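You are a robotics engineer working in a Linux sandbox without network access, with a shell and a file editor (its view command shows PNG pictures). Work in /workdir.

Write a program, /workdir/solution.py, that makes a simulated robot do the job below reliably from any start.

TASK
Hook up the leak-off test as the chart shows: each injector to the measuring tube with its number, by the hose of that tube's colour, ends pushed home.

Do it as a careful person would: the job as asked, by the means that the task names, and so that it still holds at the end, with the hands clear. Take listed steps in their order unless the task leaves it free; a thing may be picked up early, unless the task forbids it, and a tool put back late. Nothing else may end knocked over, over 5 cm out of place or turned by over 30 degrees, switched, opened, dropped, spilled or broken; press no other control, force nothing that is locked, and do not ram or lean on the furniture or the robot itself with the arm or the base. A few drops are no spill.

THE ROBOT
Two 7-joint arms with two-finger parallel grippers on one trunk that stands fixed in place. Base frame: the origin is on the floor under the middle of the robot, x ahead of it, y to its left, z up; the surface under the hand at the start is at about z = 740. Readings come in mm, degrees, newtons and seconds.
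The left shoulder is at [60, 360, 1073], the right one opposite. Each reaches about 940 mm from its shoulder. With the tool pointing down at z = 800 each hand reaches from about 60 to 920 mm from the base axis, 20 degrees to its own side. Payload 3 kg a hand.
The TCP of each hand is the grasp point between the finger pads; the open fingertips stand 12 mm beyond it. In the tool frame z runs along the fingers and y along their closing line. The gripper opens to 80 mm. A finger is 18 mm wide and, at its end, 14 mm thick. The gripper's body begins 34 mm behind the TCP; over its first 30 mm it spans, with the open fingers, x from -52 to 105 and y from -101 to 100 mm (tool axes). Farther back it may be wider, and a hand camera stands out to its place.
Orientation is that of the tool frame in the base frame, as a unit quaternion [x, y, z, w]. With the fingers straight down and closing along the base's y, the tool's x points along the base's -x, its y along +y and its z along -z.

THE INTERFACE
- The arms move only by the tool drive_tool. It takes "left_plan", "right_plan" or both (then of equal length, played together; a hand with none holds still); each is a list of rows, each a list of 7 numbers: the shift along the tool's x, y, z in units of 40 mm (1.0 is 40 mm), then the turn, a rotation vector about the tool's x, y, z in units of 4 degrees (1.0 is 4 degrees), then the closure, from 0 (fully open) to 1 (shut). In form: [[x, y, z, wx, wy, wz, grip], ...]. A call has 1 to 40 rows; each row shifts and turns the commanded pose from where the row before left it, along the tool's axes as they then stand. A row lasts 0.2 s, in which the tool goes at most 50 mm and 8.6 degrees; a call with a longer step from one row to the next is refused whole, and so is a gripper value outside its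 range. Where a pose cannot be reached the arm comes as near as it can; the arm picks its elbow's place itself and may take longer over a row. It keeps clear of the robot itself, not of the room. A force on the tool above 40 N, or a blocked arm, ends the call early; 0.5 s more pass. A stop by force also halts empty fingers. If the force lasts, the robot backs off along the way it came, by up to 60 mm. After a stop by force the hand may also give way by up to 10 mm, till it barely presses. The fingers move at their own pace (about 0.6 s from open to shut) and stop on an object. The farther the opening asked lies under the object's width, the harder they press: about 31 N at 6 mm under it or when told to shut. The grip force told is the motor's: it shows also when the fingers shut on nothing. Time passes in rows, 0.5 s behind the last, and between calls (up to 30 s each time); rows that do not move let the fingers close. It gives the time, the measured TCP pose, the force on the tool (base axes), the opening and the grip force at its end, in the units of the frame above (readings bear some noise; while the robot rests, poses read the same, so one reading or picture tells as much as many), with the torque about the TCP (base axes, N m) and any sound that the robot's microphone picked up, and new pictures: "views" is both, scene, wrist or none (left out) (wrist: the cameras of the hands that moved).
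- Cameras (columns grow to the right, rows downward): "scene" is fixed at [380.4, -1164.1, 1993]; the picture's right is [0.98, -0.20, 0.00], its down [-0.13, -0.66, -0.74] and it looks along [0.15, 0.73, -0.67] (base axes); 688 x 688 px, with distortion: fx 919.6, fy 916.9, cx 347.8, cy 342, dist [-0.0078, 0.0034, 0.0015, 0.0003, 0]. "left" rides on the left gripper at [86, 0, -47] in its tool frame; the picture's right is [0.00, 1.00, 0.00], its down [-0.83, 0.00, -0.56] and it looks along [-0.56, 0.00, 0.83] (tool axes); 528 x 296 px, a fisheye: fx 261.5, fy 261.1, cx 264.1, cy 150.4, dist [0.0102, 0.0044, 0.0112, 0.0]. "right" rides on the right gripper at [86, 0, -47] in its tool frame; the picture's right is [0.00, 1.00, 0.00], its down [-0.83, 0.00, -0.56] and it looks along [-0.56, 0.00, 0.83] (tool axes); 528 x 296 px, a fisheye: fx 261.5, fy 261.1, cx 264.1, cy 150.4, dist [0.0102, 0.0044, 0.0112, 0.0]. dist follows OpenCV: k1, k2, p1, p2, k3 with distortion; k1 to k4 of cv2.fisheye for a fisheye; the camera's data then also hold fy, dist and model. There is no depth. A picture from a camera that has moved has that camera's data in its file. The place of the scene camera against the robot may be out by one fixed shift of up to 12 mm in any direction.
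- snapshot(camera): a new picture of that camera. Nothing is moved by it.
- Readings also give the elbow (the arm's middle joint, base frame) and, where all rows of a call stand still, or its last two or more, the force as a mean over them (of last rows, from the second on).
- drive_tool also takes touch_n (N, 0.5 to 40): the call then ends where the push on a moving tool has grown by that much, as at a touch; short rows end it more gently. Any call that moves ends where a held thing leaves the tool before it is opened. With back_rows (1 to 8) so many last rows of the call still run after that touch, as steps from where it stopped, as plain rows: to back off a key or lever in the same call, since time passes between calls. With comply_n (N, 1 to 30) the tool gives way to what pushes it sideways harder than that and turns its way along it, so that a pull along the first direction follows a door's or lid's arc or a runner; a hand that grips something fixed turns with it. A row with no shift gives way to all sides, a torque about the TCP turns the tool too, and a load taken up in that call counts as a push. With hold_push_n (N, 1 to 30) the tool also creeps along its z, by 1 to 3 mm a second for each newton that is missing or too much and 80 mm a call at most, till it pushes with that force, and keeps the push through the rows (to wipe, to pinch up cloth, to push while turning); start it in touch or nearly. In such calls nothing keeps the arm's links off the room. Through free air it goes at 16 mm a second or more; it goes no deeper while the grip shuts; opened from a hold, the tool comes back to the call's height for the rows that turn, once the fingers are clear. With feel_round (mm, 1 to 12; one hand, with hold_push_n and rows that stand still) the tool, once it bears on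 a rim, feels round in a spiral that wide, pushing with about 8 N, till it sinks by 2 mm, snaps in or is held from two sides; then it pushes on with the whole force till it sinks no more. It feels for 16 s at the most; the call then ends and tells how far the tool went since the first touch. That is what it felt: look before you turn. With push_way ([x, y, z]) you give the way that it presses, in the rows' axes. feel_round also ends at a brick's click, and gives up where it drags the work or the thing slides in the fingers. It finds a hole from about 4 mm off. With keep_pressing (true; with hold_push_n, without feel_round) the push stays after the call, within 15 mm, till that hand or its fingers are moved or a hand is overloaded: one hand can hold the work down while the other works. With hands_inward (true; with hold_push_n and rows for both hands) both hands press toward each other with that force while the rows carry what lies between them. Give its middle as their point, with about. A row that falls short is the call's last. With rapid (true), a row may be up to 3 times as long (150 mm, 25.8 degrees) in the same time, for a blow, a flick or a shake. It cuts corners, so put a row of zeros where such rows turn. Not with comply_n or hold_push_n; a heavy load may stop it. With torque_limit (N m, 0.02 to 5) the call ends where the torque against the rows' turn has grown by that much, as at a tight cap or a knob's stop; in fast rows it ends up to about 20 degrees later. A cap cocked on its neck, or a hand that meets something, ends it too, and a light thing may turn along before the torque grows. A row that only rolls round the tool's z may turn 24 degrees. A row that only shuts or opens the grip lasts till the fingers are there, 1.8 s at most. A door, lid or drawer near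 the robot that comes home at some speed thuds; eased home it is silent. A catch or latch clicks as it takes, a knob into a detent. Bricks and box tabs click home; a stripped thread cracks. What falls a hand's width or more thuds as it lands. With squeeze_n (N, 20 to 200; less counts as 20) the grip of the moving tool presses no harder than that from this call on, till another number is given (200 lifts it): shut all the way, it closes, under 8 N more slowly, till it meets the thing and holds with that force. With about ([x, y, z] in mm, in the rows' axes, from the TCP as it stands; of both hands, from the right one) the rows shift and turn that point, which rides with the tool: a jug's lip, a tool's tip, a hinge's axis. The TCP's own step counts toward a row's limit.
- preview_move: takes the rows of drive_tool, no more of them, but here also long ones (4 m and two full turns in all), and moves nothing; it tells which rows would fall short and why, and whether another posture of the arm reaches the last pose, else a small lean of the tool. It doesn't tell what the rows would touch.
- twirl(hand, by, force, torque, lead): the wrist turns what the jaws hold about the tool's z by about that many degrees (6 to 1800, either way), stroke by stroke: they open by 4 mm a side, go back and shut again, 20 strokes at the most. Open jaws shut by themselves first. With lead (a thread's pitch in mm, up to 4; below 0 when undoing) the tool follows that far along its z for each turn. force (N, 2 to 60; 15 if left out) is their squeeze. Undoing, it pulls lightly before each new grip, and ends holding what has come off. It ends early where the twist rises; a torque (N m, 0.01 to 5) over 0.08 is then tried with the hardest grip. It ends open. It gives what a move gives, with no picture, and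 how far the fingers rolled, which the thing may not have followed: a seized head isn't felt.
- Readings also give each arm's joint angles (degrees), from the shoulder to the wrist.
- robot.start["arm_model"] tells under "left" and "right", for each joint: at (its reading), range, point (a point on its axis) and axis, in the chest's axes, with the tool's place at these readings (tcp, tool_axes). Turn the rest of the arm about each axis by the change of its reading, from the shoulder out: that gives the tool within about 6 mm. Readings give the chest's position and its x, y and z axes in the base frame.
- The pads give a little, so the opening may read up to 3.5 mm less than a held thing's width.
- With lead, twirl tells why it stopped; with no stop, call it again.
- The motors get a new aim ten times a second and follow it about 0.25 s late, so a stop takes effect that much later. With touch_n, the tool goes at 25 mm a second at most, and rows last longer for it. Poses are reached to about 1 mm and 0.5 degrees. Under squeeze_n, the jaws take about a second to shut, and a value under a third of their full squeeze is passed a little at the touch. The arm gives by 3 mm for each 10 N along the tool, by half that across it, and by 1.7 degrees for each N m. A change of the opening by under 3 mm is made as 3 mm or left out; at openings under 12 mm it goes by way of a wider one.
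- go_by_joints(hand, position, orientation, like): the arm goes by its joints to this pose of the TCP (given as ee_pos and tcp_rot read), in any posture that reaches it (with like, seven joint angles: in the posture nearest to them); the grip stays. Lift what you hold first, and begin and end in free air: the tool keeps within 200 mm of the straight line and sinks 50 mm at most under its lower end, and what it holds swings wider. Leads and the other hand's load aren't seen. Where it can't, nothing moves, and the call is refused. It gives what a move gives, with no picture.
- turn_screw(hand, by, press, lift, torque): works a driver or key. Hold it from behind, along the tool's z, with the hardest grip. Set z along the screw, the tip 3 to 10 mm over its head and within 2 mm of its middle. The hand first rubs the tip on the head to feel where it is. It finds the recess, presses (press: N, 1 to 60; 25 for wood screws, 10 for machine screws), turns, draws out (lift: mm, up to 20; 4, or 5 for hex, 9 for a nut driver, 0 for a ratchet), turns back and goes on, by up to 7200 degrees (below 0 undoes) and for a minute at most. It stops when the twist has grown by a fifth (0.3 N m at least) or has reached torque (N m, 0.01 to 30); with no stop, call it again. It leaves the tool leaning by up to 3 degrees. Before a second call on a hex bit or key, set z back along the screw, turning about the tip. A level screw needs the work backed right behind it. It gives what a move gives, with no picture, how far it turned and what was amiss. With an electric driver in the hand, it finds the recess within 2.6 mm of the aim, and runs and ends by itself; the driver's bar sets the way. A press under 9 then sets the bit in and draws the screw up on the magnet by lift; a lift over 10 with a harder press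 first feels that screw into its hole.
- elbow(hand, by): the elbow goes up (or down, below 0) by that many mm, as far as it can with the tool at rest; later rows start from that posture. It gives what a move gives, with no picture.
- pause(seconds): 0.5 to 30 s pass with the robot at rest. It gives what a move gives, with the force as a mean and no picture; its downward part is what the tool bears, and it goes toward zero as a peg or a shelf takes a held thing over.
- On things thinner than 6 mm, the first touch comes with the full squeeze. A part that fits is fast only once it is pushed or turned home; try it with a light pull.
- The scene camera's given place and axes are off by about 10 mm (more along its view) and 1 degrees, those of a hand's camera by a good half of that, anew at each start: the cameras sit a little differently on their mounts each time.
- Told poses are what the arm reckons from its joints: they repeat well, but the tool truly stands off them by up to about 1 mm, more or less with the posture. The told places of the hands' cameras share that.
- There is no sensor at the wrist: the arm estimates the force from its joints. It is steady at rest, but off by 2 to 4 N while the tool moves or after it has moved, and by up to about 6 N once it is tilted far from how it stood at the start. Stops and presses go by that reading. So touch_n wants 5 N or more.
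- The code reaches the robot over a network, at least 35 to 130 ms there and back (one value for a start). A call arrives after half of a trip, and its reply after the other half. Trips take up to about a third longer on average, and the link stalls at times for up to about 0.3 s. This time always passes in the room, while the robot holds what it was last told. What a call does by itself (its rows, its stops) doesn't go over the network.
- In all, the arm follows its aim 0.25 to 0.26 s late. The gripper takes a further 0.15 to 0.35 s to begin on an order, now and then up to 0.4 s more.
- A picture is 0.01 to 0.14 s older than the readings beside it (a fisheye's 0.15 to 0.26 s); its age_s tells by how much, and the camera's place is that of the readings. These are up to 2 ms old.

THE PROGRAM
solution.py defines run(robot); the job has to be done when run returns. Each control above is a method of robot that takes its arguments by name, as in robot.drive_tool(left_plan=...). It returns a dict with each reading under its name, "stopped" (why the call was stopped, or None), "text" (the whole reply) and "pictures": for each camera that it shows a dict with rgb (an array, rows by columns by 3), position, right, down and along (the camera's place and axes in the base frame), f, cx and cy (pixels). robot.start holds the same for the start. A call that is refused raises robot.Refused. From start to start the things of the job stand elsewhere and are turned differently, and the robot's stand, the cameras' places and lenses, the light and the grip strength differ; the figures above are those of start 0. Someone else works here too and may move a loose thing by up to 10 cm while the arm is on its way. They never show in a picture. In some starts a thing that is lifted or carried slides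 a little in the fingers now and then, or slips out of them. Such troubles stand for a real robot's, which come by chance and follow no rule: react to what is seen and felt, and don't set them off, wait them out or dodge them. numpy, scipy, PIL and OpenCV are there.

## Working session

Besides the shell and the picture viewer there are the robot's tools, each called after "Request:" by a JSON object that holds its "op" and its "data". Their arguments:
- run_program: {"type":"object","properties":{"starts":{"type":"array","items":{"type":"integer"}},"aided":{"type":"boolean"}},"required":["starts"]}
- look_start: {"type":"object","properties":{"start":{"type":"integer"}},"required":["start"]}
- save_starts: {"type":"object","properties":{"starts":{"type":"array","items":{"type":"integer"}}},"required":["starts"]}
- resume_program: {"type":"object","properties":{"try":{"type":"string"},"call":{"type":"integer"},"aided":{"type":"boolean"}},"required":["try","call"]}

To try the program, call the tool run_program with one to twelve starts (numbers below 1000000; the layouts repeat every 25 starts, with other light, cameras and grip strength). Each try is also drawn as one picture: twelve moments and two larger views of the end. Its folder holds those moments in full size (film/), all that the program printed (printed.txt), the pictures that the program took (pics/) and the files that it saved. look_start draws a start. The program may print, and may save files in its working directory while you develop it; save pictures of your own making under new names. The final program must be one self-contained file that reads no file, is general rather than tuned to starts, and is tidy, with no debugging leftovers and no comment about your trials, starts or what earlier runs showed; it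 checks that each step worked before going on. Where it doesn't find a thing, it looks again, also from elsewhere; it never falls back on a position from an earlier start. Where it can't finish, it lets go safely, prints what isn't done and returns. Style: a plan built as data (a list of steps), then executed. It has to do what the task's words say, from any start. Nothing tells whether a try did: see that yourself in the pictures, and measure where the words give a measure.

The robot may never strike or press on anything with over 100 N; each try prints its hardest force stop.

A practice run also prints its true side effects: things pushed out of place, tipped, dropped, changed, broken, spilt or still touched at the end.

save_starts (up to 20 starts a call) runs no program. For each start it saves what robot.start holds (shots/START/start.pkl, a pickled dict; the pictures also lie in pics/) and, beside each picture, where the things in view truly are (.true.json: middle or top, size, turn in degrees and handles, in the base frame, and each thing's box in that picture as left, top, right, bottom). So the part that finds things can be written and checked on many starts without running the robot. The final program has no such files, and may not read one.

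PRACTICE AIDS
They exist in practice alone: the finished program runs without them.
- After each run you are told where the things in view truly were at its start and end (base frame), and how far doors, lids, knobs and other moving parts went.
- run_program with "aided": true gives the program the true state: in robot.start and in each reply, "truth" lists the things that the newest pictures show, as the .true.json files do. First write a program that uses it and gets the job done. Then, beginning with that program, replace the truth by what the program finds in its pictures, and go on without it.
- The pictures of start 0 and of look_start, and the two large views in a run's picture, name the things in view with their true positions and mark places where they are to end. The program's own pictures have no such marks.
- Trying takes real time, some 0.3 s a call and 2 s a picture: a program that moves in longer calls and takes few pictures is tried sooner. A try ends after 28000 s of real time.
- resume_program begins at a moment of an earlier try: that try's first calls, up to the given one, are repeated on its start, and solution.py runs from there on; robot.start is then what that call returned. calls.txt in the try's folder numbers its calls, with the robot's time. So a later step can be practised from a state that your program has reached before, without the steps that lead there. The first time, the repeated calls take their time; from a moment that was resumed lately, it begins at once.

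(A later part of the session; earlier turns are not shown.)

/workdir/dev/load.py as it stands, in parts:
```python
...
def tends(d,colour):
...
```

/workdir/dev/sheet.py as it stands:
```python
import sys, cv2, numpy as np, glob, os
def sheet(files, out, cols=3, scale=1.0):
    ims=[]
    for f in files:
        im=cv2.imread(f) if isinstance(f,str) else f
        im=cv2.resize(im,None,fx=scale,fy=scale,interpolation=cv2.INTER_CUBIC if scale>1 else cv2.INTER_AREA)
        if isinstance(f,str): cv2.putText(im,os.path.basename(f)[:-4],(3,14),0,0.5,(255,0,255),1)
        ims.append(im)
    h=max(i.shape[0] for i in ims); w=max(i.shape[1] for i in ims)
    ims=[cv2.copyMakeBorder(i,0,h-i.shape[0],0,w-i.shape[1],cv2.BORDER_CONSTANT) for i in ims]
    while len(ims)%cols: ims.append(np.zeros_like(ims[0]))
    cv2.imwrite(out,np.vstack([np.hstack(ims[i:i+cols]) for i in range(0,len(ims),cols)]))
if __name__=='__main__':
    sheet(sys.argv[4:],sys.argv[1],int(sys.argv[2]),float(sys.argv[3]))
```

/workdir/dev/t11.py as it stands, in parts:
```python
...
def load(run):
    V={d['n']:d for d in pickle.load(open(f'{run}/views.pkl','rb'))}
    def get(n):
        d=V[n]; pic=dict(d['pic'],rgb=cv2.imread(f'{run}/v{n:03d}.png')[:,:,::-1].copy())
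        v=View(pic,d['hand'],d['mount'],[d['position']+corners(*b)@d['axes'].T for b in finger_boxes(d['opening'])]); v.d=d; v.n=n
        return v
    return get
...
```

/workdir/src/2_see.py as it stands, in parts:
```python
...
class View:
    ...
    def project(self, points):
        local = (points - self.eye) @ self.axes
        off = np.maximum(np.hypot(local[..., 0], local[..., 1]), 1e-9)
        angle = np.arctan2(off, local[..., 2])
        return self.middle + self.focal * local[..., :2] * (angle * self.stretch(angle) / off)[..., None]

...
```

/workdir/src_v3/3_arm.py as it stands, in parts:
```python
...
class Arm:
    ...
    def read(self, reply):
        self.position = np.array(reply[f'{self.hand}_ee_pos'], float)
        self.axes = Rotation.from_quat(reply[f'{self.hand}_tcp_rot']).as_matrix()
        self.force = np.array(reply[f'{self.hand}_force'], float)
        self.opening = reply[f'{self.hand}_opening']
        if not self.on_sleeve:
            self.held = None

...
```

```bash
cd /workdir && cat src/3_arm.py
```

```text
# ---------------------------------------------------------------- the arms

def lattice(low, high, step=14):
    return grid(*[np.linspace(a, b, int((b - a) // step) + 2) for a, b in zip(low, high)]).reshape(-1, 3)


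def finger_boxes(opening):
    """The pads and their brackets, as pairs of opposite corners in the tool frame."""
    half = opening / 2
    return [np.array(box) * (1, side, 1) for side in (-1, 1)
            for box in (((-9.5, half, -8), (9.5, half + 14, 12)), ((-11, half + 3, -34), (11, half + 30, -8)))]


HAND = np.vstack([lattice((-32, -101, -100), (32, 101, -34), 22), lattice((-52, -30, -110), (105, 30, -40), 22),
                  *[lattice(*np.sort(box, axis=0), 12) for box in finger_boxes(20)]])
GRIP = End('', np.array([0.6, 0.0, 8.3]), heading(0, 40))   # how a hose end is to lie in the tool frame


def pose_for(end, yaw, held=GRIP):
    """The tool pose at this yaw in which an end that is held so comes to be where this one is."""
    lean = np.arctan2(end.axis @ heading(yaw), -end.axis[2]) + np.arctan2(held.axis[0], held.axis[2])
    pose = Pose(end.centre, yaw, np.degrees(lean))
    return pose.shifted(-pose.axes @ held.centre)


class Arm:
    """The readings of one arm, where it was last told to be, and what it holds."""

    def __init__(self, hand, start):
        self.hand = hand
        self.side = 1 if hand == 'left' else -1
        self.mount = np.zeros(6)
        self.gape = 80.0
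        self.held = None    # a hose end in the tool frame, as long as it lies fit for plugging
        self.pose = Pose(np.zeros(3))
        self.read(start)
        self.resync()

    def read(self, reply):
        self.position = np.array(reply[f'{self.hand}_ee_pos'], float)
        self.axes = Rotation.from_quat(reply[f'{self.hand}_tcp_rot']).as_matrix()
        self.force = np.array(reply[f'{self.hand}_force'], float)
        self.opening = reply[f'{self.hand}_opening']
        if not self.on_sleeve:
            self.held = None

    @property
    def loaded(self):
        return self.gape == 0 and self.opening > 1.8

    @property
    def on_sleeve(self):
        return self.gape == 0 and abs(self.opening - 2 * RADIUS + 1.2) < 2.2

    def resync(self):
        yaw = self.pose.yaw + wrap(bearing(self.axes[:, 1]) - 90 - self.pose.yaw)
        pitch = np.degrees(np.arctan2(self.axes[:, 2] @ heading(yaw), -self.axes[2, 2]))
        self.pose = Pose(self.position, yaw, pitch)
        self.aim = self.position, self.axes

    def unwound(self, pose):
        """The same pose with its yaw inside the range of this wrist."""
        return Pose(pose.position, wrap(pose.yaw + 60 * self.side) - 60 * self.side, pose.pitch)

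    def slack(self, pose):
        """A rough measure of how far inside this arm's reach a pose lies."""
        wrist = pose.position - 207 * pose.axes[:, 2] - (60, 360 * self.side, 1073)
        spin = 160 - abs(self.unwound(pose).yaw + 60 * self.side)
        return min(705 - np.hypot(np.hypot(*wrist[:2]) - 88, wrist[2]), 3 * spin)

    def row_to(self, pose):
        """The next row of a plan, which takes the aim on to this pose."""
        position, axes = self.aim
        shift = (pose.position - position) @ axes / 40
        spin = Rotation.from_matrix(axes.T @ pose.axes).as_rotvec(degrees=True) / 4
        self.pose, self.aim = pose, (pose.position, pose.axes)
        return [float(value) for value in (*shift, *spin, 1 - self.gape / 80)]

    def over_to(self, goal):
        """A path that rises, crosses above everything on the bench, and comes down."""
        return [pose.at_height(max(pose.position[2], CRUISE)) for pose in (self.pose, goal)] + [goal]

    def backed(self, distance):
        return self.pose.shifted(-distance * self.pose.axes[:, 2])

    def facing(self, x, aside, z, pitch, yaw=80.0):
        """A pose so far to this arm's own side, with the fingers toward the other side."""
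        return Pose(np.array([x, aside * self.side, z]), -yaw * self.side, pitch)


class Rig:
    """Plays paths of tool poses on one arm or on both, and takes pictures."""

    def __init__(self, robot):
        self.robot = robot
        self.left, self.right = self.arms = [Arm(hand, robot.start) for hand in ('left', 'right')]
        self.sounds = ''

    def other(self, arm):
        return self.right if arm is self.left else self.left

    def call(self, control, **arguments):
        reply = getattr(self.robot, control)(**arguments)
        for arm in self.arms:
            arm.read(reply)
        self.sounds += ''.join(line for line in reply['text'].splitlines() if line.startswith('heard'))
        return reply['stopped']

    def drive(self, paths, step=44.0, turn=8.0, **options):
        """Plays a path for each of these arms, in step; returns why it was stopped, if it was."""
        plans = {f'{arm.hand}_plan': [] for arm in paths}
        for goals in list(zip(*paths.values())) + [[path[-1] for path in paths.values()]]:
            legs = [(arm, arm.pose, arm.unwound(goal)) for arm, goal in zip(paths, goals)]
            count = max(start.steps_to(goal, step, turn) for _, start, goal in legs)
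            for arm, start, goal in legs:
                plans[f'{arm.hand}_plan'] += [arm.row_to(start.toward(goal, (i + 1) / count)) for i in range(count)]
        for first in range(0, max(map(len, plans.values())), 40):
            stopped = self.call('drive_tool', **{name: rows[first:first + 40] for name, rows in plans.items()}, **options)
            if stopped:
                for arm in paths:
                    arm.resync()
                return stopped
        return None

    def move(self, paths, step=44.0, turn=8.0):
        """Plays paths through free air, and checks that the hands arrived and lost nothing."""
        loaded = [arm for arm in self.arms if arm.loaded]
        for _ in range(2):
            stopped = self.drive(paths, step, turn)
            if not all(arm.loaded for arm in loaded):
                raise Setback('the hose slipped out of the fingers')
            if stopped:
                raise Setback(f'the move was stopped: {stopped}')
            if all(gap(arm.position, arm.pose.position) < 4.5 for arm in paths):
                return
            paths = {arm: path[-1:] for arm, path in paths.items()}
            for arm in paths:
                arm.resync()
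        raise Setback('a hand did not get where it was sent')

    def jaws(self, arm, gape):
        if gape != arm.gape:
            arm.gape = gape
            self.call('drive_tool', **{f'{arm.hand}_plan': [[0.0] * 6 + [1 - gape / 80]]})

    def look(self, arm):
        picture = self.robot.snapshot(camera=arm.hand)['pictures'][arm.hand]
        fingers = [arm.position + corners(*box) @ arm.axes.T for box in finger_boxes(arm.opening)]
        return View(picture, arm.hand, arm.mount, fingers)

    def look_from(self, arm, path, step=44.0):
        self.move({arm: path}, step)
        return self.look(arm)
```

```bash
cd /workdir && cat src/4_job.py
```

```text
# ---------------------------------------------------------------- the job

PLUGGING_YAW = {'tube': 180.0, 'injector': -45.0}
PROBES = ((0, 0), (3, 0), (-3, 0), (0, 3), (0, -3))


class Job(Rig):
    def __init__(self, robot):
        super().__init__(robot)
        self.rows, self.ports = [], {}
        self.overview = []
        self.tried = []
        self.takes = 0

    def stand_aside(self, *arms):
        self.move({arm: arm.over_to(arm.facing(450, 480, 1110, 15, 45)) for arm in arms})

    # ---- the kit

    def survey(self):
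        """Finds the two rows of ports, and calibrates each hand camera on the row at its side."""
        sightings = []

        def sight(arm, pose):
            if arm.slack(pose) > 0:
                view = self.look_from(arm, arm.over_to(pose))
                sightings.append((view, dark_dots(view.rgb)))

        for kind, arm in (('tube', self.right), ('injector', self.left)):
            self.stand_aside(self.other(arm))
            for x, aside, z, pitch in ((650, 50, 990, 10), (650, -50, 990, 10), (690, 0, 960, 20), (660, 130, 970, 15),
                                       (660, -130, 970, 15), (600, 0, 1000, 25), (720, 0, 1000, 5)):
                sight(arm, Pose(np.array([x, 140 * arm.side + aside, z]), 0, pitch))
                row = agreed_row(sightings, kind)
                if row:
                    break
            else:
                raise Setback(f'the {kind} ports were not found')
            for x, aside, z, yaw, pitch in ((-75, -60, 960, 35, 15), (-70, 0, 935, 0, 30), (-75, 60, 960, -35, 15),
                                            (-70, 0, 1000, 0, -15), (-150, 0, 950, 0, 5),
                                            (-90, -110 * arm.side, 965, -20 * arm.side, 18)):
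                sight(arm, Pose(row.centre * (1, 1, 0) + (x, aside, z), yaw, pitch))
        self.rows, mounts, counts = adjust(sightings, [agreed_row(sightings, kind) for kind in SPACING])
        if min(counts.values()) < 14:
            raise Setback('too few ports were seen to calibrate the cameras')
        for arm in self.arms:
            arm.mount = mounts[arm.hand]
        self.number_ports(tube_colours([view for view, _ in sightings], self.rows[0]))

    def number_ports(self, colours):
        """As on the chart, both rows count outward from where they meet."""
        self.middle = np.mean([row.centre for row in self.rows], axis=0)
        for row in self.rows:
            order = np.argsort(np.linalg.norm(row.mouths - self.middle, axis=1))
            for number, i in enumerate(order, 1):
                colour = colours[i] if row.kind == 'tube' else self.ports['tube', number].colour
                self.ports[row.kind, number] = Port(row.kind, number, row.mouths[i], row.yaw, colour)

    def pair(self, number):
        return [self.ports[kind, number] for kind in SPACING]

    def hooked(self, number):
        return bool(self.ports) and all(port.done for port in self.pair(number))

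    def clearance(self, pose):
        """The least distance between the kit and the hand in this pose."""
        return min(row.clearance(pose.position + HAND @ pose.axes.T) for row in self.rows)

    def intrusion(self, pose):
        """How far the hand in this pose reaches in among the hoses that are hooked up."""
        sides = [port.mouth[1] for port in self.ports.values() if self.hooked(port.number)]
        if not sides:
            return 0.0
        x, y, z = (pose.position + HAND @ pose.axes.T).T
        depths = np.min([x - self.middle[0] + 200, y - min(sides) + 40, max(sides) + 40 - y, 950 - z], axis=0)
        return max(depths.max(), 0.0)

    def look_over(self, x=-140, y=0, pitch=-25):
        """A picture of each half of the bench, from above."""
        self.move({arm: arm.over_to(Pose(self.middle * (1, 1, 0) + (x, y + 230 * arm.side, CRUISE), 0, pitch))
                   for arm in self.arms})
        for arm in self.arms:
            self.jaws(arm, 80.0)
        self.overview = [self.look(arm) for arm in self.arms]
        return self.overview

    # ---- getting a hose off the bench

    def best_hold(self, pieces, arms, near=None):
        """The cost, arm, tool pose and piece of the safest grip on one of these pieces of hose."""
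        def doubt(piece):
            return (400 * piece.clutter + 80 * (1 - piece.score) + (piece.centre[2] - BENCH)
                    + 80 * sum(gap(piece.centre, spot) < 25 for spot in self.tried)
                    + (0.0 if near is None else 0.2 * gap(piece.centre, near)))

        holds = []
        for piece, arm, turn, pitch in itertools.product(sorted(pieces, key=doubt)[:300], arms, (0, 180), (0, 14)):
            lowest = BENCH + 0.6 + heading(pitch)[:2] @ (12, 9)
            pose = Pose(piece.centre, piece.yaw + turn, pitch).at_height(max(piece.centre[2] + 4, lowest))
            room, slack = self.clearance(pose), min(arm.slack(pose), arm.slack(pose.at_height(CRUISE)))
            if room > 8 and slack > 10:
                cost = (doubt(piece) + self.intrusion(pose) - min(room, 30) - min(slack, 60) / 3
                        + pitch + abs(wrap(pose.yaw + 80 * arm.side)) / 5 - arm.side * pose.position[1] / 30)
                holds.append((cost, arm, pose, piece))
        return min(holds, key=lambda hold: hold[0], default=(np.inf, None, None, None))

    def search(self, colour):
        """The arm and the pose by which the hose may be gripped, judging from afar."""
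        middle = np.array([self.middle[0] - 140, self.middle[1], BENCH + HOSE_RADIUS])
        pieces = []
        for lookout in ((), (-200, 100, -15), (-200, -100, -15), (-90, 0, -30)):
            for view in (self.overview if self.overview and not lookout else self.look_over(*lookout)):
                pieces += find_pieces([view], colour, middle, (220, 640), pitch=1.5)
            cost, arm, pose, _ = self.best_hold(pieces, self.arms)
            if cost < 90:
                break
        self.overview = []
        if not arm:
            raise Setback(f'no part of the {colour} hose lies open to a grip')
        return arm, pose

    def examine(self, arm, colour, rough):
        """The pose by which to grip the hose, measured in pictures from close above it."""
        views = []
        for ahead, aside, up in ((15, -35, 100), (15, 35, 100), (-25, 0, 90)):
            pose = Pose(rough.position + frame(rough.yaw) @ (ahead, aside, up), rough.yaw, -15)
            while self.clearance(pose) < 20 or self.intrusion(pose) > self.intrusion(rough) + 15:
                pose = pose.shifted(10 * Z)
            rise = [level.at_height(max(arm.position[2], pose.position[2])) for level in (arm.pose, pose)]
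            views.append(self.look_from(arm, rise + [pose] if views else arm.over_to(pose)))
        for heights in ((0, 4, 8), range(12, 70, 4)):
            levels = [rough.at_height(BENCH + HOSE_RADIUS + height).position for height in heights]
            pieces = [piece for level in levels for piece in find_pieces(views, colour, level, (90, 90))]
            cost, _, pose, piece = self.best_hold(pieces, [arm], rough.position)
            if cost < 200:
                return pose
        self.tried.append(rough.position)
        raise Setback(f'the {colour} hose cannot be gripped where it was seen')

    def pick(self, colour):
        arm, rough = self.search(colour)
        self.stand_aside(self.other(arm))
        pose = self.examine(arm, colour, rough)
        self.tried.append(pose.position)
        self.jaws(arm, 19.0)
        height = max(arm.position[2], pose.position[2] + 70)
        self.move({arm: [arm.pose.at_height(height), pose.at_height(height), pose.shifted(14 * Z)]}, step=25)
        pose = pose.shifted(arm.pose.position - arm.position)
        self.drive({arm: [pose]}, step=4, touch_n=12)
        if arm.position[2] < pose.position[2] + 3:
            self.jaws(arm, 0.0)
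        if not arm.loaded or arm.opening > 2 * HOSE_RADIUS + 1:
            self.jaws(arm, 19.0)
            self.move({arm: [arm.pose.shifted(20 * Z), arm.pose.at_height(CRUISE)]}, step=25)
            raise Setback(f'the grip missed the {colour} hose')
        top = self.hoist_pose(arm)
        self.move({arm: [arm.pose.shifted(140 * Z), top.shifted(Y * (pose.position[1] - top.position[1]))]}, step=20, turn=5)

    def lift(self, number):
        """Gets the hose into a hand, with both of its ends out of their ports."""
        for port in self.pair(number):
            if port.done:
                self.unplug(port)
        if not any(arm.loaded for arm in self.arms):
            self.pick(self.pair(number)[0].colour)

    # ---- taking the ends in the air

    def hoist_pose(self, arm):
        return arm.facing(min(self.middle[0] - 150, 615), 70, HOIST, 28)

    def spot_end(self, taker, holder, colour):
        """The dangling end that is easiest to take, judging from afar."""
        views = []
        for ahead, z in ((-170, 1130), (-50, 1160), (70, 1120), (-110, 1060), (20, 1220)):
            position = np.array([holder.position[0] + ahead, holder.position[1] + 370 * taker.side, z])
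            views.append(self.look_from(taker, taker.over_to(Pose(position, bearing(holder.position - position), 48))))
            ends = dangling_ends(views, colour, holder.position) if len(views) > 2 else []
            low = [end for end in ends if end.centre[2] < holder.position[2] - 140]
            if low and (len(low) > 1 or low[0].centre[2] < holder.position[2] - 330 or len(views) > 3):
                return max(low, key=lambda end: taker.side * end.centre[1])
        raise Setback(f'no dangling end of the {colour} hose is seen')

    def take(self, taker, holder, colour):
        """Grips a dangling end by its sleeve."""
        self.jaws(taker, 80.0)
        end = self.spot_end(taker, holder, colour)
        yaw, views = -taker.side * (80, 65, 95)[self.takes % 3], []
        self.takes += 1
        for turn in (-35, 35):
            pose = Pose(end.centre - 70 * heading(yaw + turn) + 35 * Z, yaw + turn, 35)
            views.append(self.look_from(taker, [pose.shifted(-60 * heading(yaw)), pose], step=30))
        end = fit_end(views, end)
        self.jaws(taker, 42.0)
        for back in (45, 0):
            if end.score < 0.5:
                break
            views.append(self.look_from(taker, [pose_for(end, yaw).shifted(-back * heading(yaw))], step=14))
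            end = fit_end(views, end)
            end.score = likeness(views[-1], end)
        held = end.moved(taker.axes.T, -taker.position @ taker.axes)
        if end.score > 0.5 and gap(held.centre * (1, 0.3, 1), GRIP.centre) < 4:
            self.jaws(taker, 0.0)
        if not taker.on_sleeve:
            self.jaws(taker, 42.0)
            self.move({taker: [taker.pose.shifted(-110 * heading(yaw))]}, step=20)
            raise Setback(f'the dangling {colour} end was missed')
        taker.held = replace(held, centre=held.centre * (1, 0, 1), axis=unit(held.axis * (1, 0, 1)))
        self.takes = 0

    def take_ends(self, number):
        """Changes grips until each hand holds an end fit for plugging."""
        for _ in range(2):
            holder = max(self.arms, key=lambda arm: (arm.held is not None, arm.loaded))
            taker = self.other(holder)
            if taker.held:
                return
            top = self.hoist_pose(holder)
            if taker.loaded:
                beside = self.hoist_pose(taker).shifted(-60 * Z)
                self.move({holder: holder.over_to(top), taker: taker.over_to(beside)}, step=22, turn=6)
                self.jaws(taker, 60.0)
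                self.move({taker: [taker.pose.shifted(20 * Z), taker.pose.shifted(150 * taker.side * Y)]}, step=25)
            else:
                self.stand_aside(taker)
                self.move({holder: holder.over_to(top)}, step=22, turn=6)
            self.take(taker, holder, self.pair(number)[0].colour)

    # ---- plugging

    def arm_for(self, port):
        return self.right if port.kind == 'tube' else self.left

    def push_home(self, arm, port, home):
        """Pushes the held end in by stages, feeling round for the hole; tells whether it snapped home."""
        across = np.array([np.cross(home.axes[:, 1], port.inward), home.axes[:, 1]])
        for probe in PROBES:
            line = home.shifted(probe @ across)
            self.move({arm: [line.shifted(-(TIP + 5) * port.inward)]}, step=6)
            line = line.shifted(arm.pose.position - arm.position)
            self.sounds, unloaded = '', arm.force
            for depth in range(-4, 21, 4):
                self.drive({arm: [line.shifted(depth * port.inward)]}, step=2, touch_n=24)
                short, push = (home.position - arm.position) @ port.inward, (unloaded - arm.force) @ port.inward
                self.note(short, push)
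                if 'snap' in self.sounds:
                    return True
                if not arm.on_sleeve or push > 30:
                    return False
                if short > TIP - 2.3:
                    break
            else:
                return False
            self.move({arm: [line.shifted(-(TIP + 5) * port.inward)]}, step=6)
        return False

    def note(self, *a):
        pass

    def plug(self, kind, number):
        port = self.ports[kind, number]
        arm = self.arm_for(port)
        if not arm.held:
            raise Setback(f'the end for {kind} {number} is not held')
        home = pose_for(port.seat, port.yaw + PLUGGING_YAW[kind], arm.held)
        before = home.shifted(-45 * port.inward)
        waiting = self.left.facing(self.middle[0] - 130, self.ports['tube', number].mouth[1] + 300, 1030, 30, 60)
        if kind == 'tube':
            self.move({self.left: [waiting.shifted(80 * Z - 60 * Y), waiting],
                       self.right: [Pose(before.position * (1, 1, 0) + (-90, 0, 1060), 130), before.at_height(980)]}, step=24, turn=6)
        else:
            self.move({arm: [before.shifted(40 * Z - 50 * X)]}, step=20, turn=5)
        self.move({arm: [before]}, step=16, turn=5)
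        if not self.push_home(arm, port, home):
            arm.held = None
            self.move({arm: [before, before.at_height(980) if kind == 'tube' else waiting]}, step=12, turn=5)
            raise Setback(f'the end did not snap into {kind} {number}')
        self.drive({arm: [Pose(arm.position + port.inward, home.yaw, home.pitch)]}, step=4)
        self.jaws(arm, 23.0)
        port.done = True
        view = self.look_from(arm, [arm.backed(50)], step=15)
        self.note('seated', likeness(view, port.seat))
        self.move({arm: [arm.backed(60)]}, step=25)
        self.stand_aside(arm)

    def unplug(self, port):
        """Pulls a seated end out, so that the other end of its hose can be taken in the air."""
        arm = self.arm_for(port)
        home = pose_for(port.seat, port.yaw + PLUGGING_YAW[port.kind])
        self.jaws(arm, 25.0)
        self.move({arm: arm.over_to(home.shifted(-100 * home.axes[:, 2]))})
        self.move({arm: [home.shifted(-15 * home.axes[:, 2])]}, step=15)
        self.drive({arm: [home.shifted(arm.pose.position - arm.position)]}, step=3, touch_n=12)
        self.jaws(arm, 0.0)
        port.done = False
        if arm.on_sleeve:
            self.move({arm: [home.shifted(-20 * port.inward), home.shifted(-45 * port.inward)]}, step=3)
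            arm.held = GRIP if arm.on_sleeve else None
        else:
            self.jaws(arm, 25.0)
            self.move({arm: [arm.backed(100)]}, step=15)

    def inspect(self):
        """Checks that every end that was plugged is still in its port."""
        views = []
        for lookout in ((), (-200, 60, 0), (-200, -60, 0)):
            views += self.look_over(*lookout)
            self.note([round(max(likeness(view, port.seat) for view in views), 2) for port in self.ports.values() if port.done])
            missing = [port for port in self.ports.values()
                       if port.done and max(likeness(view, port.seat) for view in views) < 0.3]
            if not missing:
                return
        for port in missing:
            port.done = False
        raise Setback(f'an end came out again: {missing[0]}')

    def let_go(self):
        """Lays whatever the hands hold on the bench, and takes them clear."""
        for arm in self.arms:
            if arm.loaded:
                if not self.other(arm).loaded:
                    self.stand_aside(self.other(arm))
                spot = arm.facing(self.middle[0] - 170, 200, BENCH + 80, 0)
                self.move({arm: arm.over_to(spot)}, step=20, turn=5)
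                self.jaws(arm, 60.0)
                self.stand_aside(arm)
        self.stand_aside(*self.arms)


# ---------------------------------------------------------------- the plan

@dataclass
class Stage:
    """Steps that are run in their order, and again from the first one until the goal is met."""
    goal: object
    steps: list
    attempts: int


def make_plan(job):
    plan = [Stage(lambda: bool(job.ports), [(job.survey,)], 2)]
    for number in (1, 2, 3, 4):
        steps = [(job.lift, number), (job.take_ends, number), (job.plug, 'tube', number),
                 (job.plug, 'injector', number), (job.inspect,)]
        plan.append(Stage(lambda number=number: job.hooked(number), steps, 6))
    return plan


def attempt(steps):
    try:
        for action, *arguments in steps:
            action(*arguments)
    except Setback as setback:
        print('Setback:', setback)


def run(robot):
    job = Job(robot)
    plan = make_plan(job)
    while stage := next((stage for stage in plan if stage.attempts and not stage.goal()), None):
        stage.attempts -= 1
        attempt(stage.steps)
        if not (stage.attempts or stage.goal()):
            attempt([(job.let_go,)])
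            if not job.ports:
                break
    attempt([(job.let_go,)])
    for port in job.ports.values():
        if not port.done:
            print('Not done:', port)
    if not job.ports:
        print('Not done: the kit was not found, no hose is hooked up')
```

```bash
cd /workdir && ls dev runs; cat dev/debug.py dev/build.sh dev/lg.sh dev/explib.py dev/exp.sh dev/t18.py dev/t21.py dev/t22.py
```

```text
dev:
build.sh
cam.py
debug.py
e1.py
e2.py
e3.py
e4.py
exp.sh
explib.py
kin.py
lg.sh
lib0.py
load.py
mont.py
ov.sh
sheet.py
t1.py
t10.py
t11.py
t12.py
t13.py
t14.py
t15.py
t16.py
t17.py
t18.py
t19.py
t2.py
t20.py
t21.py
t22.py
t3.py
t4.py
t5.py
t6.py
t7.py
t8.py
t9.py
top.py
vs.sh

runs:
002_start1
004_start0
005_start0
005_start1
005_start21
005_start22
005_start3
005_start9
006_start0
007_start0
008_start0
009_start0
010_start0
010_start13
010_start3
010_start9
011_start0
012_start0
013_start0
014_start0
014_start13
014_start16
014_start22
014_start3
014_start9
015_start3
016_start9


# ======== debug wrapper (dev builds only)
import time as _time, pickle as _pickle, traceback as _tb
_LOG = open('log.txt', 'w'); _S = {'t': 0, 'n': 0, 'truth': None, 'views': []}
def _f(v):
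    if isinstance(v, End): return f"End({v.colour[:1]} {np.round(v.centre,1).tolist()} {np.round(v.axis*100).astype(int).tolist()} s{v.score:.2f})"
    if isinstance(v, Piece): return f"Pc(z{v.centre[2]:.0f} s{v.score:.2f} c{v.clutter:.2f})"
    if isinstance(v, Pose): return f"P({np.round(v.position).astype(int).tolist()} {v.yaw:.0f} {v.pitch:.0f})"
    if isinstance(v, Arm): return v.hand[0].upper()
    if isinstance(v, View): return f"v{v.n}"
    if isinstance(v, Port): return f"{v.kind[0]}{v.number}"
    if isinstance(v, np.ndarray): return str(np.round(v, 1).tolist())
    if isinstance(v, (list, tuple)): return '[' + ' '.join(_f(x) for x in v) + ']'
    if isinstance(v, float): return f'{v:.2f}'
    return str(v)
def say(*a): print(f"#{_S['n']} {_S['t']:.0f}s", *[_f(x) for x in a], file=_LOG, flush=True)
def _things():
    T = _S['truth'] or []
    return T.get('things', T) if isinstance(T, dict) else T
class _Proxy:
    def __init__(s, robot): s._r = robot; s.start = robot.start; s.Refused = robot.Refused
    def __getattr__(s, name):
        def call(**kw):
            r = getattr(s._r, name)(**kw); _S['n'] += 1
            _S['t'] = r.get('time_s', _S['t'])
            if r.get('truth'): _S['truth'] = r['truth']
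            extra = [l for l in r['text'].split('\n') if l and not l.startswith(('time_s', 'left_', 'right_', 'chest', 'left joints', 'right joints', 'pictures', 'truth', 'stops so far'))]
            if name != 'snapshot' and (extra or r['stopped']) and extra != ['heard: snap']: say('   !!', ''.join(k[0].upper() for k in kw if 'plan' in k), str(extra)[:260])
            _S['last'] = r
            return r
        return call
def _trace(cls, name, enter=True):
    if not hasattr(cls, name): return
    f = getattr(cls, name)
    def g(self, *a, **k):
        if enter: say(name, *a)
        try: r = f(self, *a, **k)
        except Setback as e:
            if not getattr(e, 'told', 0): say('  XX', name, str(e)[:100]); e.told = 1
            raise
        if r is not None: say('  ->', name, r)
        return r
    setattr(cls, name, g)
for _n in ('pick', 'plug', 'unplug', 'let_go', 'park'): _trace(Job, _n)
for _n in ('survey', 'best_hold', 'spot_end', 'take', 'take_ends', 'lift', 'inspect'): _trace(Job, _n, False)
Job.note = lambda self, *a: say('    ', *a)
_take = Job.take
def _take2(self, taker, holder, colour):
    _take(self, taker, holder, colour)
    E = [t for t in _things() if t['name'] == colour + ' hose end']
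    t = min(E, key=lambda t: gap(t['centre'], taker.position)) if E else None
    say('   took', taker, taker.pose, taker.held, float(taker.opening), *(['true', (np.array(t['centre']) - taker.position) @ taker.axes] if t else []))
Job.take = _take2
_push = Job.push_home
def _push2(self, arm, port, home):
    if _S['truth']:
        self.look(arm); E = [t for t in _things() if t['name'] == port.colour + ' hose end']
        if E:
            t = min(E, key=lambda t: gap(t['centre'], arm.position)); say('   true held', (np.array(t['centre']) - arm.position) @ arm.axes, 'tilt', t['tilt'])
    return _push(self, arm, port, home)
Job.push_home = _push2
_look = Rig.look
def _look2(self, arm):
    v = _look(self, arm); v.n = _S['n']
    _S['views'].append(dict(n=v.n, hand=arm.hand, position=arm.position, axes=arm.axes, opening=arm.opening, mount=arm.mount, pose=(arm.pose.position, arm.pose.yaw, arm.pose.pitch), truth=_things(), pic={k: x for k, x in _S['last']['pictures'][arm.hand].items() if k != 'rgb'}))
    cv2.imwrite(f'v{v.n:03d}.png', v.rgb[:, :, ::-1])
    return v
Rig.look = _look2
_drive = Rig.drive
def _drive2(self, paths, *a, **k):
    r = _drive(self, paths, *a, **k)
    for arm, path in paths.items():
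        e = arm.position - path[-1].position
        if k.get('touch_n', 0) < 20 and (r or np.linalg.norm(e) > 4.5 or np.linalg.norm(arm.force) > 11): say('     drive', arm, path[-1], 'err', e, 'F', arm.force, 'o', float(arm.opening), np.round(_S['last'][arm.hand + '_joint angles']).astype(int))
    return r
Rig.drive = _drive2
_jaws = Rig.jaws
def _jaws2(self, arm, g):
    _jaws(self, arm, g)
    if g == 0 and arm.position[2] < 900: say('     shut', arm, arm.pose, 'z', float(arm.position[2]), 'F', arm.force, 'o', float(arm.opening))
Rig.jaws = _jaws2
_np = Job.number_ports
def _np2(self, c):
    _np(self, c); say('kit', [(r.centre, float(r.yaw)) for r in self.rows], [a.mount for a in self.arms], c)
Job.number_ports = _np2
_run = run
def run(robot):
    t = _time.time()
    try: _run(_Proxy(robot))
    except Exception: print(_tb.format_exc()[-900:])
    _pickle.dump(_S['views'], open('views.pkl', 'wb'))
    print('calls', _S['n'], 'pics', len(_S['views']), 'sim', _S['t'], 'real', round(_time.time() - t))
#!/bin/bash
cd /workdir
python3 - "$1" <<'P'
import sys,glob
s='\n\n\n'.join(open(f).read().strip('\n') for f in sorted(glob.glob('src/*.py')))+'\n'
if sys.argv[1]=='dbg': s+=open('dev/debug.py').read()
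open('solution.py','w').write(s)
compile(s,'solution.py','exec')
P
#!/bin/bash
awk -v a=${2:-0} -v b=${3:-9999} '{n=substr($1,2)+0; if(n>=a&&n<=b) print}' /workdir/runs/$1/log.txt | sed -E 's/\.0([],])/\1/g; s/, /,/g; s/ [0-9]+s +/ /; s/([0-9]\.[0-9])[0-9]( |$)/\1\2/g' | awk '{ if (NF==3 && $2 ~ /^-?[0-9.]+$/) printf "(%s,%s)", $2, $3; else print }' | cut -c1-${4:-200}

KITS = {0: ([744.7, -131.0, 874.8], 0.10, [750.6, 144.3, 865.1], 0.13, [1.6, -2.1, -9.7, 0.2, 0.7, 0.2], [0.7, -5.0, -7.9, 0.3, 0.4, 0.6]),
        13: ([793.9, -180.4, 874.8], 0.06, [799.7, 94.7, 865.2], 0.08, [2.8, 4.6, -9.0, 0.4, 0.2, -0.4], [1.3, -4.4, -3.4, -0.4, -0.1, -0.8]),
        3: ([793.4, -229.9, 874.7], 0.02, [799.4, 45.2, 865.0], 0.12, [-3.5, 1.3, 4.6, -0.2, 0.3, 0.0], [2.0, 0.9, -9.6, 0.5, -0.0, -1.1]),
        9: ([743.3, -29.4, 873.2], 0.00, [749.4, 245.7, 863.8], 0.12, [-1.5, -1.5, 2.6, -0.2, 0.4, 0.2], [2.9, 0.1, 13.8, -0.4, -0.3, -0.2])}
def known(job, s):
    a, b, c, d, l, r = KITS[s]
    job.rows = [Row('tube', np.array(a), b), Row('injector', np.array(c), d)]
    job.left.mount, job.right.mount = np.array(l), np.array(r)
    job.number_ports(['green', 'yellow', 'blue', 'red'])
    for arm in job.arms: arm.gape = round(arm.opening) if arm.opening > 15 else 0.0
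def P(x, y, z, yaw=0, pitch=0): return Pose(np.array([x, y, z], float), yaw, pitch)
def things(r, word):
    T = r.get('truth') or []; T = T.get('things', T) if isinstance(T, dict) else T
    return [t for t in T if word in t['name']]
def scene(robot, word='red', tag=''):
    r = robot.snapshot(camera='scene'); cv2.imwrite(f"s{_S['n']:03d}.png", r['pictures']['scene']['rgb'][:, :, ::-1])
    say(tag, f"{r.get('time_s', _S['t']):.2f}", [(t['centre'], t.get('tilt'), t.get('yaw')) if 'end' in t['name'] else t.get('corners') for t in things(r, word)])
def run(robot):
    experiment(Job(robot), robot)
KITS[9] = ([743.6, -29.4, 874.1], 0.0, [749.5, 245.4, 864.8], 0.06, [-2.3, -1.3, 2.6, -0.4, 0.5, 0.2], [2.9, 3.2, 12.8, 0, -0.3, 0])
def true_held(job, arm, port):
    job.look(arm); t = min([t for t in _things() if t['name'] == port.colour + ' hose end'], key=lambda t: gap(t['centre'], arm.position))
    lean = t['tilt'] if port.kind == 'tube' else 0
    axis = heading(0, lean - 90)
    e = End(port.colour, np.array(t['centre']), axis).moved(arm.axes.T, -arm.position @ arm.axes)
    return End(port.colour, e.centre * (1, 0, 1), unit(e.axis * (1, 0, 1)))
#!/bin/bash
# build solution.py = src + experiment file (defines experiment(job, robot)) + debug wrapper
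cd /workdir
python3 - "$1" <<'P'
import sys,glob
s='\n\n\n'.join(open(f).read().strip('\n') for f in sorted(glob.glob('src/*.py')))+'\n'
s+=open('dev/explib.py').read()+open(sys.argv[1]).read()+open('dev/debug.py').read()
open('solution.py','w').write(s)
compile(s,'solution.py','exec')
P
exec(open('/workdir/dev/load.py').read())
import sys
def takes(runs):
    """(run, colour, far view numbers, close view numbers, rough End, outcome)"""
    for run in runs:
        get,job=load('runs/'+run); L=open(f'runs/{run}/log.txt').read().split('\n')
        for i,l in enumerate(L):
            m=re.match(r'#(\d+) \S+\s+-> spot_end End\((.) \[(.*?)\] \[(.*?)\]',l)
            if not m: continue
            n=int(m[1]); col=[c for c in COLOURS if c[0]==m[2]][0]
            res=[x for x in L[i+1:] if 'took' in x or 'XX take' in x][0]; hi=int(res.split()[0][1:])
            yield run,get,col,n,[k for k in get.V if n<k<=hi],End(col,np.array(eval(m[3])),unit(np.array(eval(m[4]))/100)),'took' in res
RUNS=[f'014_start{s}' for s in (0,3,9,13,16,22)]
def true_at(get,n,col,near):
    E=tends(get.V[n],col); return min(E,key=lambda e:gap(e[0],near)) if E else (np.zeros(3),None,-1)
if __name__=='__main__':
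  for run,get,col,n,ns,rough,ok in takes(RUNS):
    if ok or len(ns)<2: continue
    V=[get(k) for k in ns]; end=fit_end(V[:2],rough); s=f'{run[9:]} {n} {col[0]}'
    for j in range(1,len(V)):
        if j>1: end=fit_end(V[:j+1],end); end.score=likeness(V[j],end)
        c,a,t=true_at(get,ns[j],col,end.centre)
        s+=f' | {(end.centre-c).round().astype(int).tolist()} t{np.degrees(np.arccos(-end.axis[2])):.0f}/{t} s{end.score:.2f}'
    print(s.replace(', ',','))
exec(open('/workdir/dev/t18.py').read().split("if __name__")[0])
t0=time.time(); N=good=0
for run in RUNS:
    get,job=load('runs/'+run); L=open(f'runs/{run}/log.txt').read().split('\n')
    for l in L:
        m=re.match(r'#(\d+) \S+\s+(-> spot_end End\((.)|XX spot_end no dangling end of the (.))',l)
        if not m: continue
        n=int(m[1]); col=[c for c in COLOURS if c[0]==(m[3] or m[4])][0]
        ns=[k for k in get.V if n-10<=k<=n and abs(get.V[k]['pose'][2]-48)<0.1 and get.V[k]['opening']>70][:3]
        V=[get(k) for k in ns]; side=1 if V[0].hand=='left' else -1
        below=np.array([min(job.middle[0]-150,615),-70*side,1100])
        E=dangling_ends(V,col,below,(160,160,210),6); T=[(c,t) for c,a,t in tends(V[-1].d,col) if c[2]<1300]
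        hit=[min([(round(gap(e.centre,c)),round(e.score,2)) for e in E],default=None) for c,t in T]
        false=[(e.centre.round().astype(int).tolist(),round(e.score,2)) for e in E if all(gap(e.centre,c)>25 for c,t in T)]
        N+=1
        if false or not T or any(h is None or h[0]>8 or h[1]<0.7 for h in hit): print(run[9:],n,col[0],[(c.astype(int).tolist(),t,h) for (c,t),h in zip(T,hit)],'false',false)
print(N,time.time()-t0)
exec(open('/workdir/dev/t18.py').read().split("if __name__")[0])
def in_hand(view, end):
    for width in (8, 4, 2):
        offsets, clarity = edges(view, end, width)
        left, right, _, front = (offsets * clarity).reshape(4, -1).sum(axis=1) / (clarity.reshape(4, -1).sum(axis=1) + 0.01)
        end = replace(end, centre=end.centre + front * end.axis + (right - left) / 2 * unit(np.cross(end.axis, view.eye - end.centre)))
    return replace(end,score=likeness(view,end))
ims=[]
for run in RUNS:
    get,job=load('runs/'+run); L=open(f'runs/{run}/log.txt').read().split('\n')
    for i,l in enumerate(L):
        m=re.match(r'#(\d+) \S+ plug (\w+) (\d)',l)
        if m: kind,num=m[2],int(m[3])
        m=re.match(r'#(\d+) \S+\s+true held',l)
        if m:
            v=get(int(m[1])); d=v.d; port=job.ports[kind,num]; v.open[:]=1
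            c,a,t=min(tends(d,port.colour),key=lambda e:gap(e[0],d['position']))
            e=in_hand(v,replace(GRIP,colour=port.colour).moved(d['axes'],d['position'])); y=d['axes'][:,1]
            dots=dark_dots(v.rgb); u=v.project(port.mouth); k=np.linalg.norm(dots-u,axis=1).argmin(); r=v.rays(dots[k])
            p=v.eye+r*gap(v.eye,port.mouth); B=np.array([port.inward,np.cross(y,port.inward),y])
            print(run[9:],kind[0]+str(num),'plug-true along,up,y',(B@(e.centre-c)).round(1).tolist(),f's{e.score:.2f} y {(e.centre-d["position"])@y:.1f} | hole',(B@(p-port.mouth)).round(1).tolist())
```

```bash
cd /workdir && sed -n '/finding the hose ends/,/finding a hose on the bench/p' src_v3/2_see.py; cat dev/kin.py; cat dev/load.py; nproc; free -g
```

```text
# ---------------------------------------------------------------- finding the hose ends

FLANK = np.array([(along, side, 0.0) for side in (-1, 1) for along in np.linspace(-0.75, 0.75, 6)])
ARC = np.array([(1.0, np.cos(angle), np.sin(angle)) for angle in np.radians([25, 40, 53, 127, 140, 155])])


def outline(eye, end, margins):
    """Points on the outline of the sleeve as seen from eye, grown by each margin: flanks, then faces."""
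    side = unit(np.cross(end.axis, eye - end.centre))
    ahead = (eye - end.centre) @ end.axis
    shape = np.vstack([FLANK] + [ARC * (way, 1, -1 if ahead * way > HALF else 1) for way in (-1, 1)])
    sizes = np.add.outer(margins, [HALF, RADIUS, RADIUS])
    return end.centre + (sizes[:, None] * shape) @ np.stack([end.axis, side, np.cross(side, end.axis)])


def edge_offsets(view, end, width):
    """How far the coloured patch reaches beyond each point of the outline."""
    points = outline(view.eye, end, np.linspace(-width, width, 5))
    offsets = (view.sample(view.paint[end.colour], points).mean(axis=0) - 0.5) * 2 * width
    return offsets * view.sample(view.open, points).min(axis=0)


def likeness(view, end):
    """How well the picture shows a sleeve there, from 0 to 1."""
    margin = max(1.6, 1.6 * gap(view.eye, end.centre) / view.focal[0])
    points = outline(view.eye, end, np.array([-4.5, -margin, margin]))
    core, inner, outer = view.sample(view.paint[end.colour], points)
    seen = view.sample(view.open, points).min(axis=0)
    contrast = np.clip(np.minimum(core, inner) - outer, 0, 1) * seen
    parts = [part.sum() / max(weight.sum(), 2) for part, weight in zip(np.split(contrast, 4), np.split(seen, 4))]
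    return float(np.mean(parts) * 0.7 + np.sort(parts)[1] * 0.3)


def slopes(function, step=0.2):
    """A Jacobian by differences wide enough to span the grain of a picture."""
    def jacobian(x, *args):
        base = function(x, *args)
        return np.stack([(function(x + change, *args) - base) / step for change in np.eye(len(x)) * step], axis=1)
    return jacobian


def fit_end(views, end, trust=0.01):
    """Fits the sleeve's outline to the pictures, starting from a guess that is trusted so much."""
    across = np.linalg.svd(end.axis[None])[2][1:]

    def shaped(x):
        return End(end.colour, end.centre + x[:3], unit(end.axis + x[3:] @ across / HALF))

    def misfit(x, width):
        errors = [edge_offsets(view, shaped(x), width) * min(1.0, 150 / gap(view.eye, end.centre)) for view in views]
        return np.concatenate(errors + [x * trust * (1, 1, 1, 5, 5)])

    x = np.zeros(5)
    for width in (4.0, 1.5):
        x = least_squares(misfit, x, slopes(misfit), args=(width,), loss='soft_l1', f_scale=0.4, ftol=1e-4, max_nfev=25).x
    return replace(shaped(x), score=float(np.median([likeness(view, shaped(x)) for view in views])))


def dangling_ends(views, colour, below):
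    """The ends of this colour that hang tip down under a point."""
    span = np.arange(-160, 161, 5)
    points = below + grid(span, span, np.arange(-520, -100, 6))
    votes = 0.0
    for view in views:
        mask = cv2.resize(view.paint[colour] * view.open, None, fx=2, fy=2) > 0.5
        depth = cv2.resize(cv2.distanceTransform(mask.astype(np.uint8), cv2.DIST_L2, 5) / 2, view.open.shape[::-1])
        radius = view.sample(depth, points) * np.linalg.norm(points - view.eye, axis=-1) / view.focal[0]
        votes = votes + ramp(radius, 2.5, 6.5) * ramp(-radius, -12, -9)
    peaks = (votes >= maximum_filter(votes, 7)) & (votes > 1.1)
    ends = []
    for centre in points[peaks][np.argsort(-votes[peaks])[:12]]:
        end = fit_end(views, End(colour, centre, -Z), trust=0.03)
        if end.score > 0.5 and end.axis[2] < -0.7:
            ends.append(end)
    ends.sort(key=lambda end: -end.score)
    return [end for i, end in enumerate(ends) if all(gap(end.centre, other.centre) > 20 for other in ends[:i])]


# ---------------------------------------------------------------- finding a hose on the bench
import numpy as np
from scipy.spatial.transform import Rotation as Rot
def spin(a,t):
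    K=np.array([[0,-a[2],a[1]],[a[2],0,-a[0]],[-a[1],a[0],0]])
    return np.eye(3)+np.sin(t)*K+(1-np.cos(t))*K@K
class Chain:
    def __init__(s,start,hand):
        m=start['arm_model'][hand]; o=np.array(start['chest position'])
        s.at=np.radians(m['at']); s.lim=np.radians(m['range']); s.pt=np.array(m['point'])+o
        s.ax=np.array(m['axis']); s.ax/=np.linalg.norm(s.ax,axis=1)[:,None]
        s.p=np.array(m['tcp'])+o; s.R=Rot.from_matrix(np.array(m['tool_axes']).T).as_matrix()
    def fk(s,q):
        R=np.eye(3); t=np.zeros(3); A=np.zeros((7,3)); P=np.zeros((7,3))
        for i in range(7):
            A[i]=R@s.ax[i]; P[i]=R@s.pt[i]+t
            R=R@spin(s.ax[i],q[i]-s.at[i]); t=P[i]-R@s.pt[i]
        return R@s.p+t,R@s.R,A,P
    def ik(s,p,R,q,it=60):
        q=np.array(q,float); mid=s.lim.mean(1); half=(s.lim[:,1]-s.lim[:,0])/2
        for k in range(it):
            x,Q,A,P=s.fk(q)
            e=np.concatenate([(p-x)/300,Rot.from_matrix(R@Q.T).as_rotvec()])
            J=np.vstack([np.cross(A,x-P).T/300,A.T])
            Ji=J.T@np.linalg.inv(J@J.T+1e-3*np.eye(6))
            m=half-abs(q-mid); g=-np.sign(q-mid)*np.exp(-np.maximum(m,0)/0.2)
            d=Ji@e+((np.eye(7)-Ji@J)@g*0.3 if k<it-8 else 0)
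            q=np.clip(q+d*min(1,0.4/max(abs(d).max(),1e-9)),s.lim[:,0],s.lim[:,1])
        m=np.degrees(half-abs(q-mid))
        return q,(m.min() if np.linalg.norm(e)<3e-3 else -np.linalg.norm(e)*300),P
import sys,pickle,json,time; sys.path.insert(0,'/workdir/dev')
from sheet import sheet
import glob
exec('\n\n'.join(open(f).read() for f in sorted(glob.glob('/workdir/src/*.py'))))
import re
def load(run):
    V={}
    for d in pickle.load(open(f'{run}/views.pkl','rb')):
        V[d['n']]=d
    def get(n):
        d=V[n]; pic=dict(d['pic'],rgb=cv2.imread(f'{run}/v{n:03d}.png')[:,:,::-1].copy())
        v=View(pic,d['hand'],d['mount'],[d['position']+corners(*b)@d['axes'].T for b in finger_boxes(d['opening'])]); v.d=d; v.n=n
        return v
    get.V=V
    line=[l for l in open(f'{run}/log.txt') if ' kit ' in l][-1]
    x=[float(a) for a in re.findall(r'-?\d+\.\d+',line)]
    class R: start=pickle.load(open('/workdir/shots/0/start.pkl','rb'))
    job=Job(R); job.rows=[Row('tube',np.array(x[:3]),x[3]),Row('injector',np.array(x[4:7]),x[7])]; job.number_ports(['green','yellow','blue','red'])
    return get,job
def tends(d,colour):
    T=d['truth'] or []
    hose=[np.array(c) for t in T if t['name']==colour+' hose' for c in t['corners']]; out=[]
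    for t in T:
        if t['name']==colour+' hose end':
            c=np.array(t['centre']); h=min(hose,key=lambda p:gap(p,c)) if hose else c+Z
            out.append((c,unit(c-h) if gap(h,c)<30 else None,t['tilt']))
    return out
2
               total        used        free      shared  buff/cache   available
Mem:               3           0           3           0           0           3
Swap:              0           0           0
```

```bash
cd /workdir && python3 dev/t21.py 2>&1 | cut -c1-220 | sed 's/, /,/g' | head -70
```

```text
0 55 r [([598,-57,1090],2,(5,1.0)),([613,12,1212],5,(144,1.0))] false []
0 207 r [([654,-27,969],44,(4,1.0))] false [([658,-67,1062],0.53)]
0 247 b [([608,-16,1270],12,(239,1.0)),([594,83,1055],2,(1,1.0))] false []
0 267 b [([607,20,961],8,None)] false []
0 330 b [([605,6,972],35,None)] false []
0 342 b [([605,6,972],35,None)] false []
0 354 b [([605,6,972],35,None)] false []
0 366 b [([605,6,972],35,None)] false []
0 378 b [([605,6,972],35,None)] false []
0 428 y [([603,-5,975],26,None)] false []
3 53 r [([615,-58,1085],2,(1,1.0)),([628,12,1218],6,(151,1.0))] false []
3 293 y [([611,12,947],5,None)] false []
3 308 y [([623,9,946],6,None)] false []
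3 327 y [([623,9,946],6,None)] false []
3 390 y [([621,-4,948],31,None)] false []
3 398 y [([622,2,949],31,None)] false []
9 55 r [([610,19,1251],10,(210,1.0)),([596,-76,1068],3,(4,1.0))] false []
9 147 r [([667,-84,988],46,(40,0.59))] false [([725,-168,966],0.65),([697,-105,971],0.59)]
9 155 r [([655,-82,985],44,(5,1.0))] false [([672,-116,978],0.62),([710,-235,978],0.55)]
9 223 r [([665,-68,984],50,None)] false []
9 233 r [([656,-84,986],53,None)] false []
9 275 r [([687,-298,1080],31,None)] false []
9 354 b [([611,-16,1249],9,(202,1.0)),([595,71,1070],3,(3,1.0))] false []
9 373 b [([611,-16,1249],9,(204,1.0)),([595,71,1070],2,(5,1.0))] false []
9 392 b [([611,-16,1249],9,(204,1.0)),([595,71,1070],3,(5,1.0))] false []
9 426 y [([613,91,1029],6,(10,0.65)),([613,-18,1288],17,(282,0.65))] false [([767,-45,884],1.0),([592,154,1017],0.66),([623,236,995],0.53)]
9 441 y [([593,87,1028],3,(4,1.0)),([613,-18,1288],17,(285,1.0))] false [([767,-48,885],0.99)]
9 523 y [([615,10,948],28,None)] false []
9 579 y [([523,-40,960],32,(256,0.99))] false [([768,-46,884],0.99)]
9 587 y [([577,-2,950],41,None)] false []
9 627 g [([605,11,1211],5,(144,0.99)),([594,-60,1092],2,(5,0.99))] false []
9 686 g [([616,52,957],6,None)] false []
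9 762 g [([639,-16,970],47,None)] false []
9 779 g [([639,-16,970],47,None)] false []
9 796 g [([639,-16,970],47,None)] false []
13 55 r [([609,-96,1072],45,None),([630,13,1281],10,None)] false []
13 108 r [([687,-46,952],27,(307,0.59))] false [([622,244,1031],0.59)]
13 186 b [([619,94,1019],11,(19,0.98))] false []
13 225 b [([643,9,957],7,None)] false []
13 288 b [([635,6,968],33,None)] false []
13 300 b [([635,6,968],33,None)] false []
13 312 b [([635,6,968],33,None)] false []
13 324 b [([635,6,968],33,(265,0.51))] false [([771,-214,1028],0.51)]
13 392 y [([612,-1,955],2,None)] false []
13 450 y [([616,-18,953],29,None)] false []
13 467 y [([616,-18,953],29,None)] false []
13 484 y [([616,-18,953],29,None)] false []
13 501 y [([614,-16,953],29,None)] false []
13 539 g [([609,-96,1036],2,(8,0.99)),([630,20,1294],19,(288,0.99))] false []
13 643 g [([644,-1,966],42,None)] false []
13 655 g [([644,-2,966],42,None)] false []
13 667 g [([644,-2,966],42,None)] false []
13 679 g [([644,-2,966],42,None)] false []
16 55 r [([604,-93,1027],2,(11,0.93))] false []
16 137 r [([593,10,969],46,(168,0.59))] false [([695,-123,982],0.59)]
16 149 r [([593,10,969],46,None)] false []
16 161 r [([593,8,969],46,(177,0.6))] false [([697,-135,977],0.6)]
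16 173 r [([593,8,969],46,(155,0.59))] false [([685,-116,981],0.59)]
16 185 r [([593,8,969],46,(178,0.57))] false [([697,-137,975],0.57)]
16 214 b [([606,-15,1261],10,(225,1.0)),([598,80,1057],2,(1,1.0))] false []
16 234 b [([599,-8,957],2,None)] false []
16 304 y [([570,138,967],5,(129,0.64))] false [([587,12,985],0.64)]
16 312 y [([592,105,966],2,(17,0.52))] false []
16 372 y [([529,-36,968],28,None)] false []
16 380 y [([570,4,959],36,None)] false []
16 458 g [([593,20,1271],11,(249,1.0)),([607,-83,1049],2,(7,1.0))] false []
16 478 g [([583,-16,959],13,None)] false []
22 55 r [([618,9,950],1,None)] false []
22 79 r [([667,-81,965],31,(197,0.54))] false [([742,-262,941],0.54)]
22 87 r [([596,-30,958],22,None)] false []
```

```bash
cd /workdir && cat > dev/t23.py <<'E'
exec(open('/workdir/dev/t18.py').read().split("if __name__")[0])
def far(run,n,col):
    get,job=load('runs/'+run)
    ns=[k for k in get.V if n-10<=k<=n and abs(get.V[k]['pose'][2]-48)<0.1 and get.V[k]['opening']>70][:3]
    V=[get(k) for k in ns]; T=[(c,t) for c,a,t in tends(V[-1].d,col) if c[2]<1300]
    ims=[]
    for v in V:
        im=v.rgb.copy()
        for c,t in T: cv2.circle(im,tuple(np.round(v.project(c)).astype(int)),16,(255,255,255),1)
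        ims.append(im); print(v.n,v.eye.round(),[v.project(c).round() for c,t in T])
    return np.hstack(ims)
im=np.vstack([far('014_start0',267,'blue'),far('014_start22',55,'red'),far('014_start13',392,'yellow')])
cv2.imwrite('v/a.png',im[:,:,::-1])
E
python3 dev/t23.py
```

```text
263 [ 385.  393. 1099.] [array([290., 105.])]
265 [ 534.  399. 1129.] [array([275.,  79.])]
267 [ 686.  398. 1089.] [array([257., 103.])]
51 [ 399. -389. 1097.] [array([244., 102.])]
53 [ 547. -398. 1128.] [array([254.,  79.])]
55 [ 698. -398. 1087.] [array([265., 102.])]
388 [ 399.  393. 1102.] [array([279., 103.])]
390 [ 549.  400. 1133.] [array([268.,  79.])]
392 [ 701.  398. 1094.] [array([254., 102.])]
```

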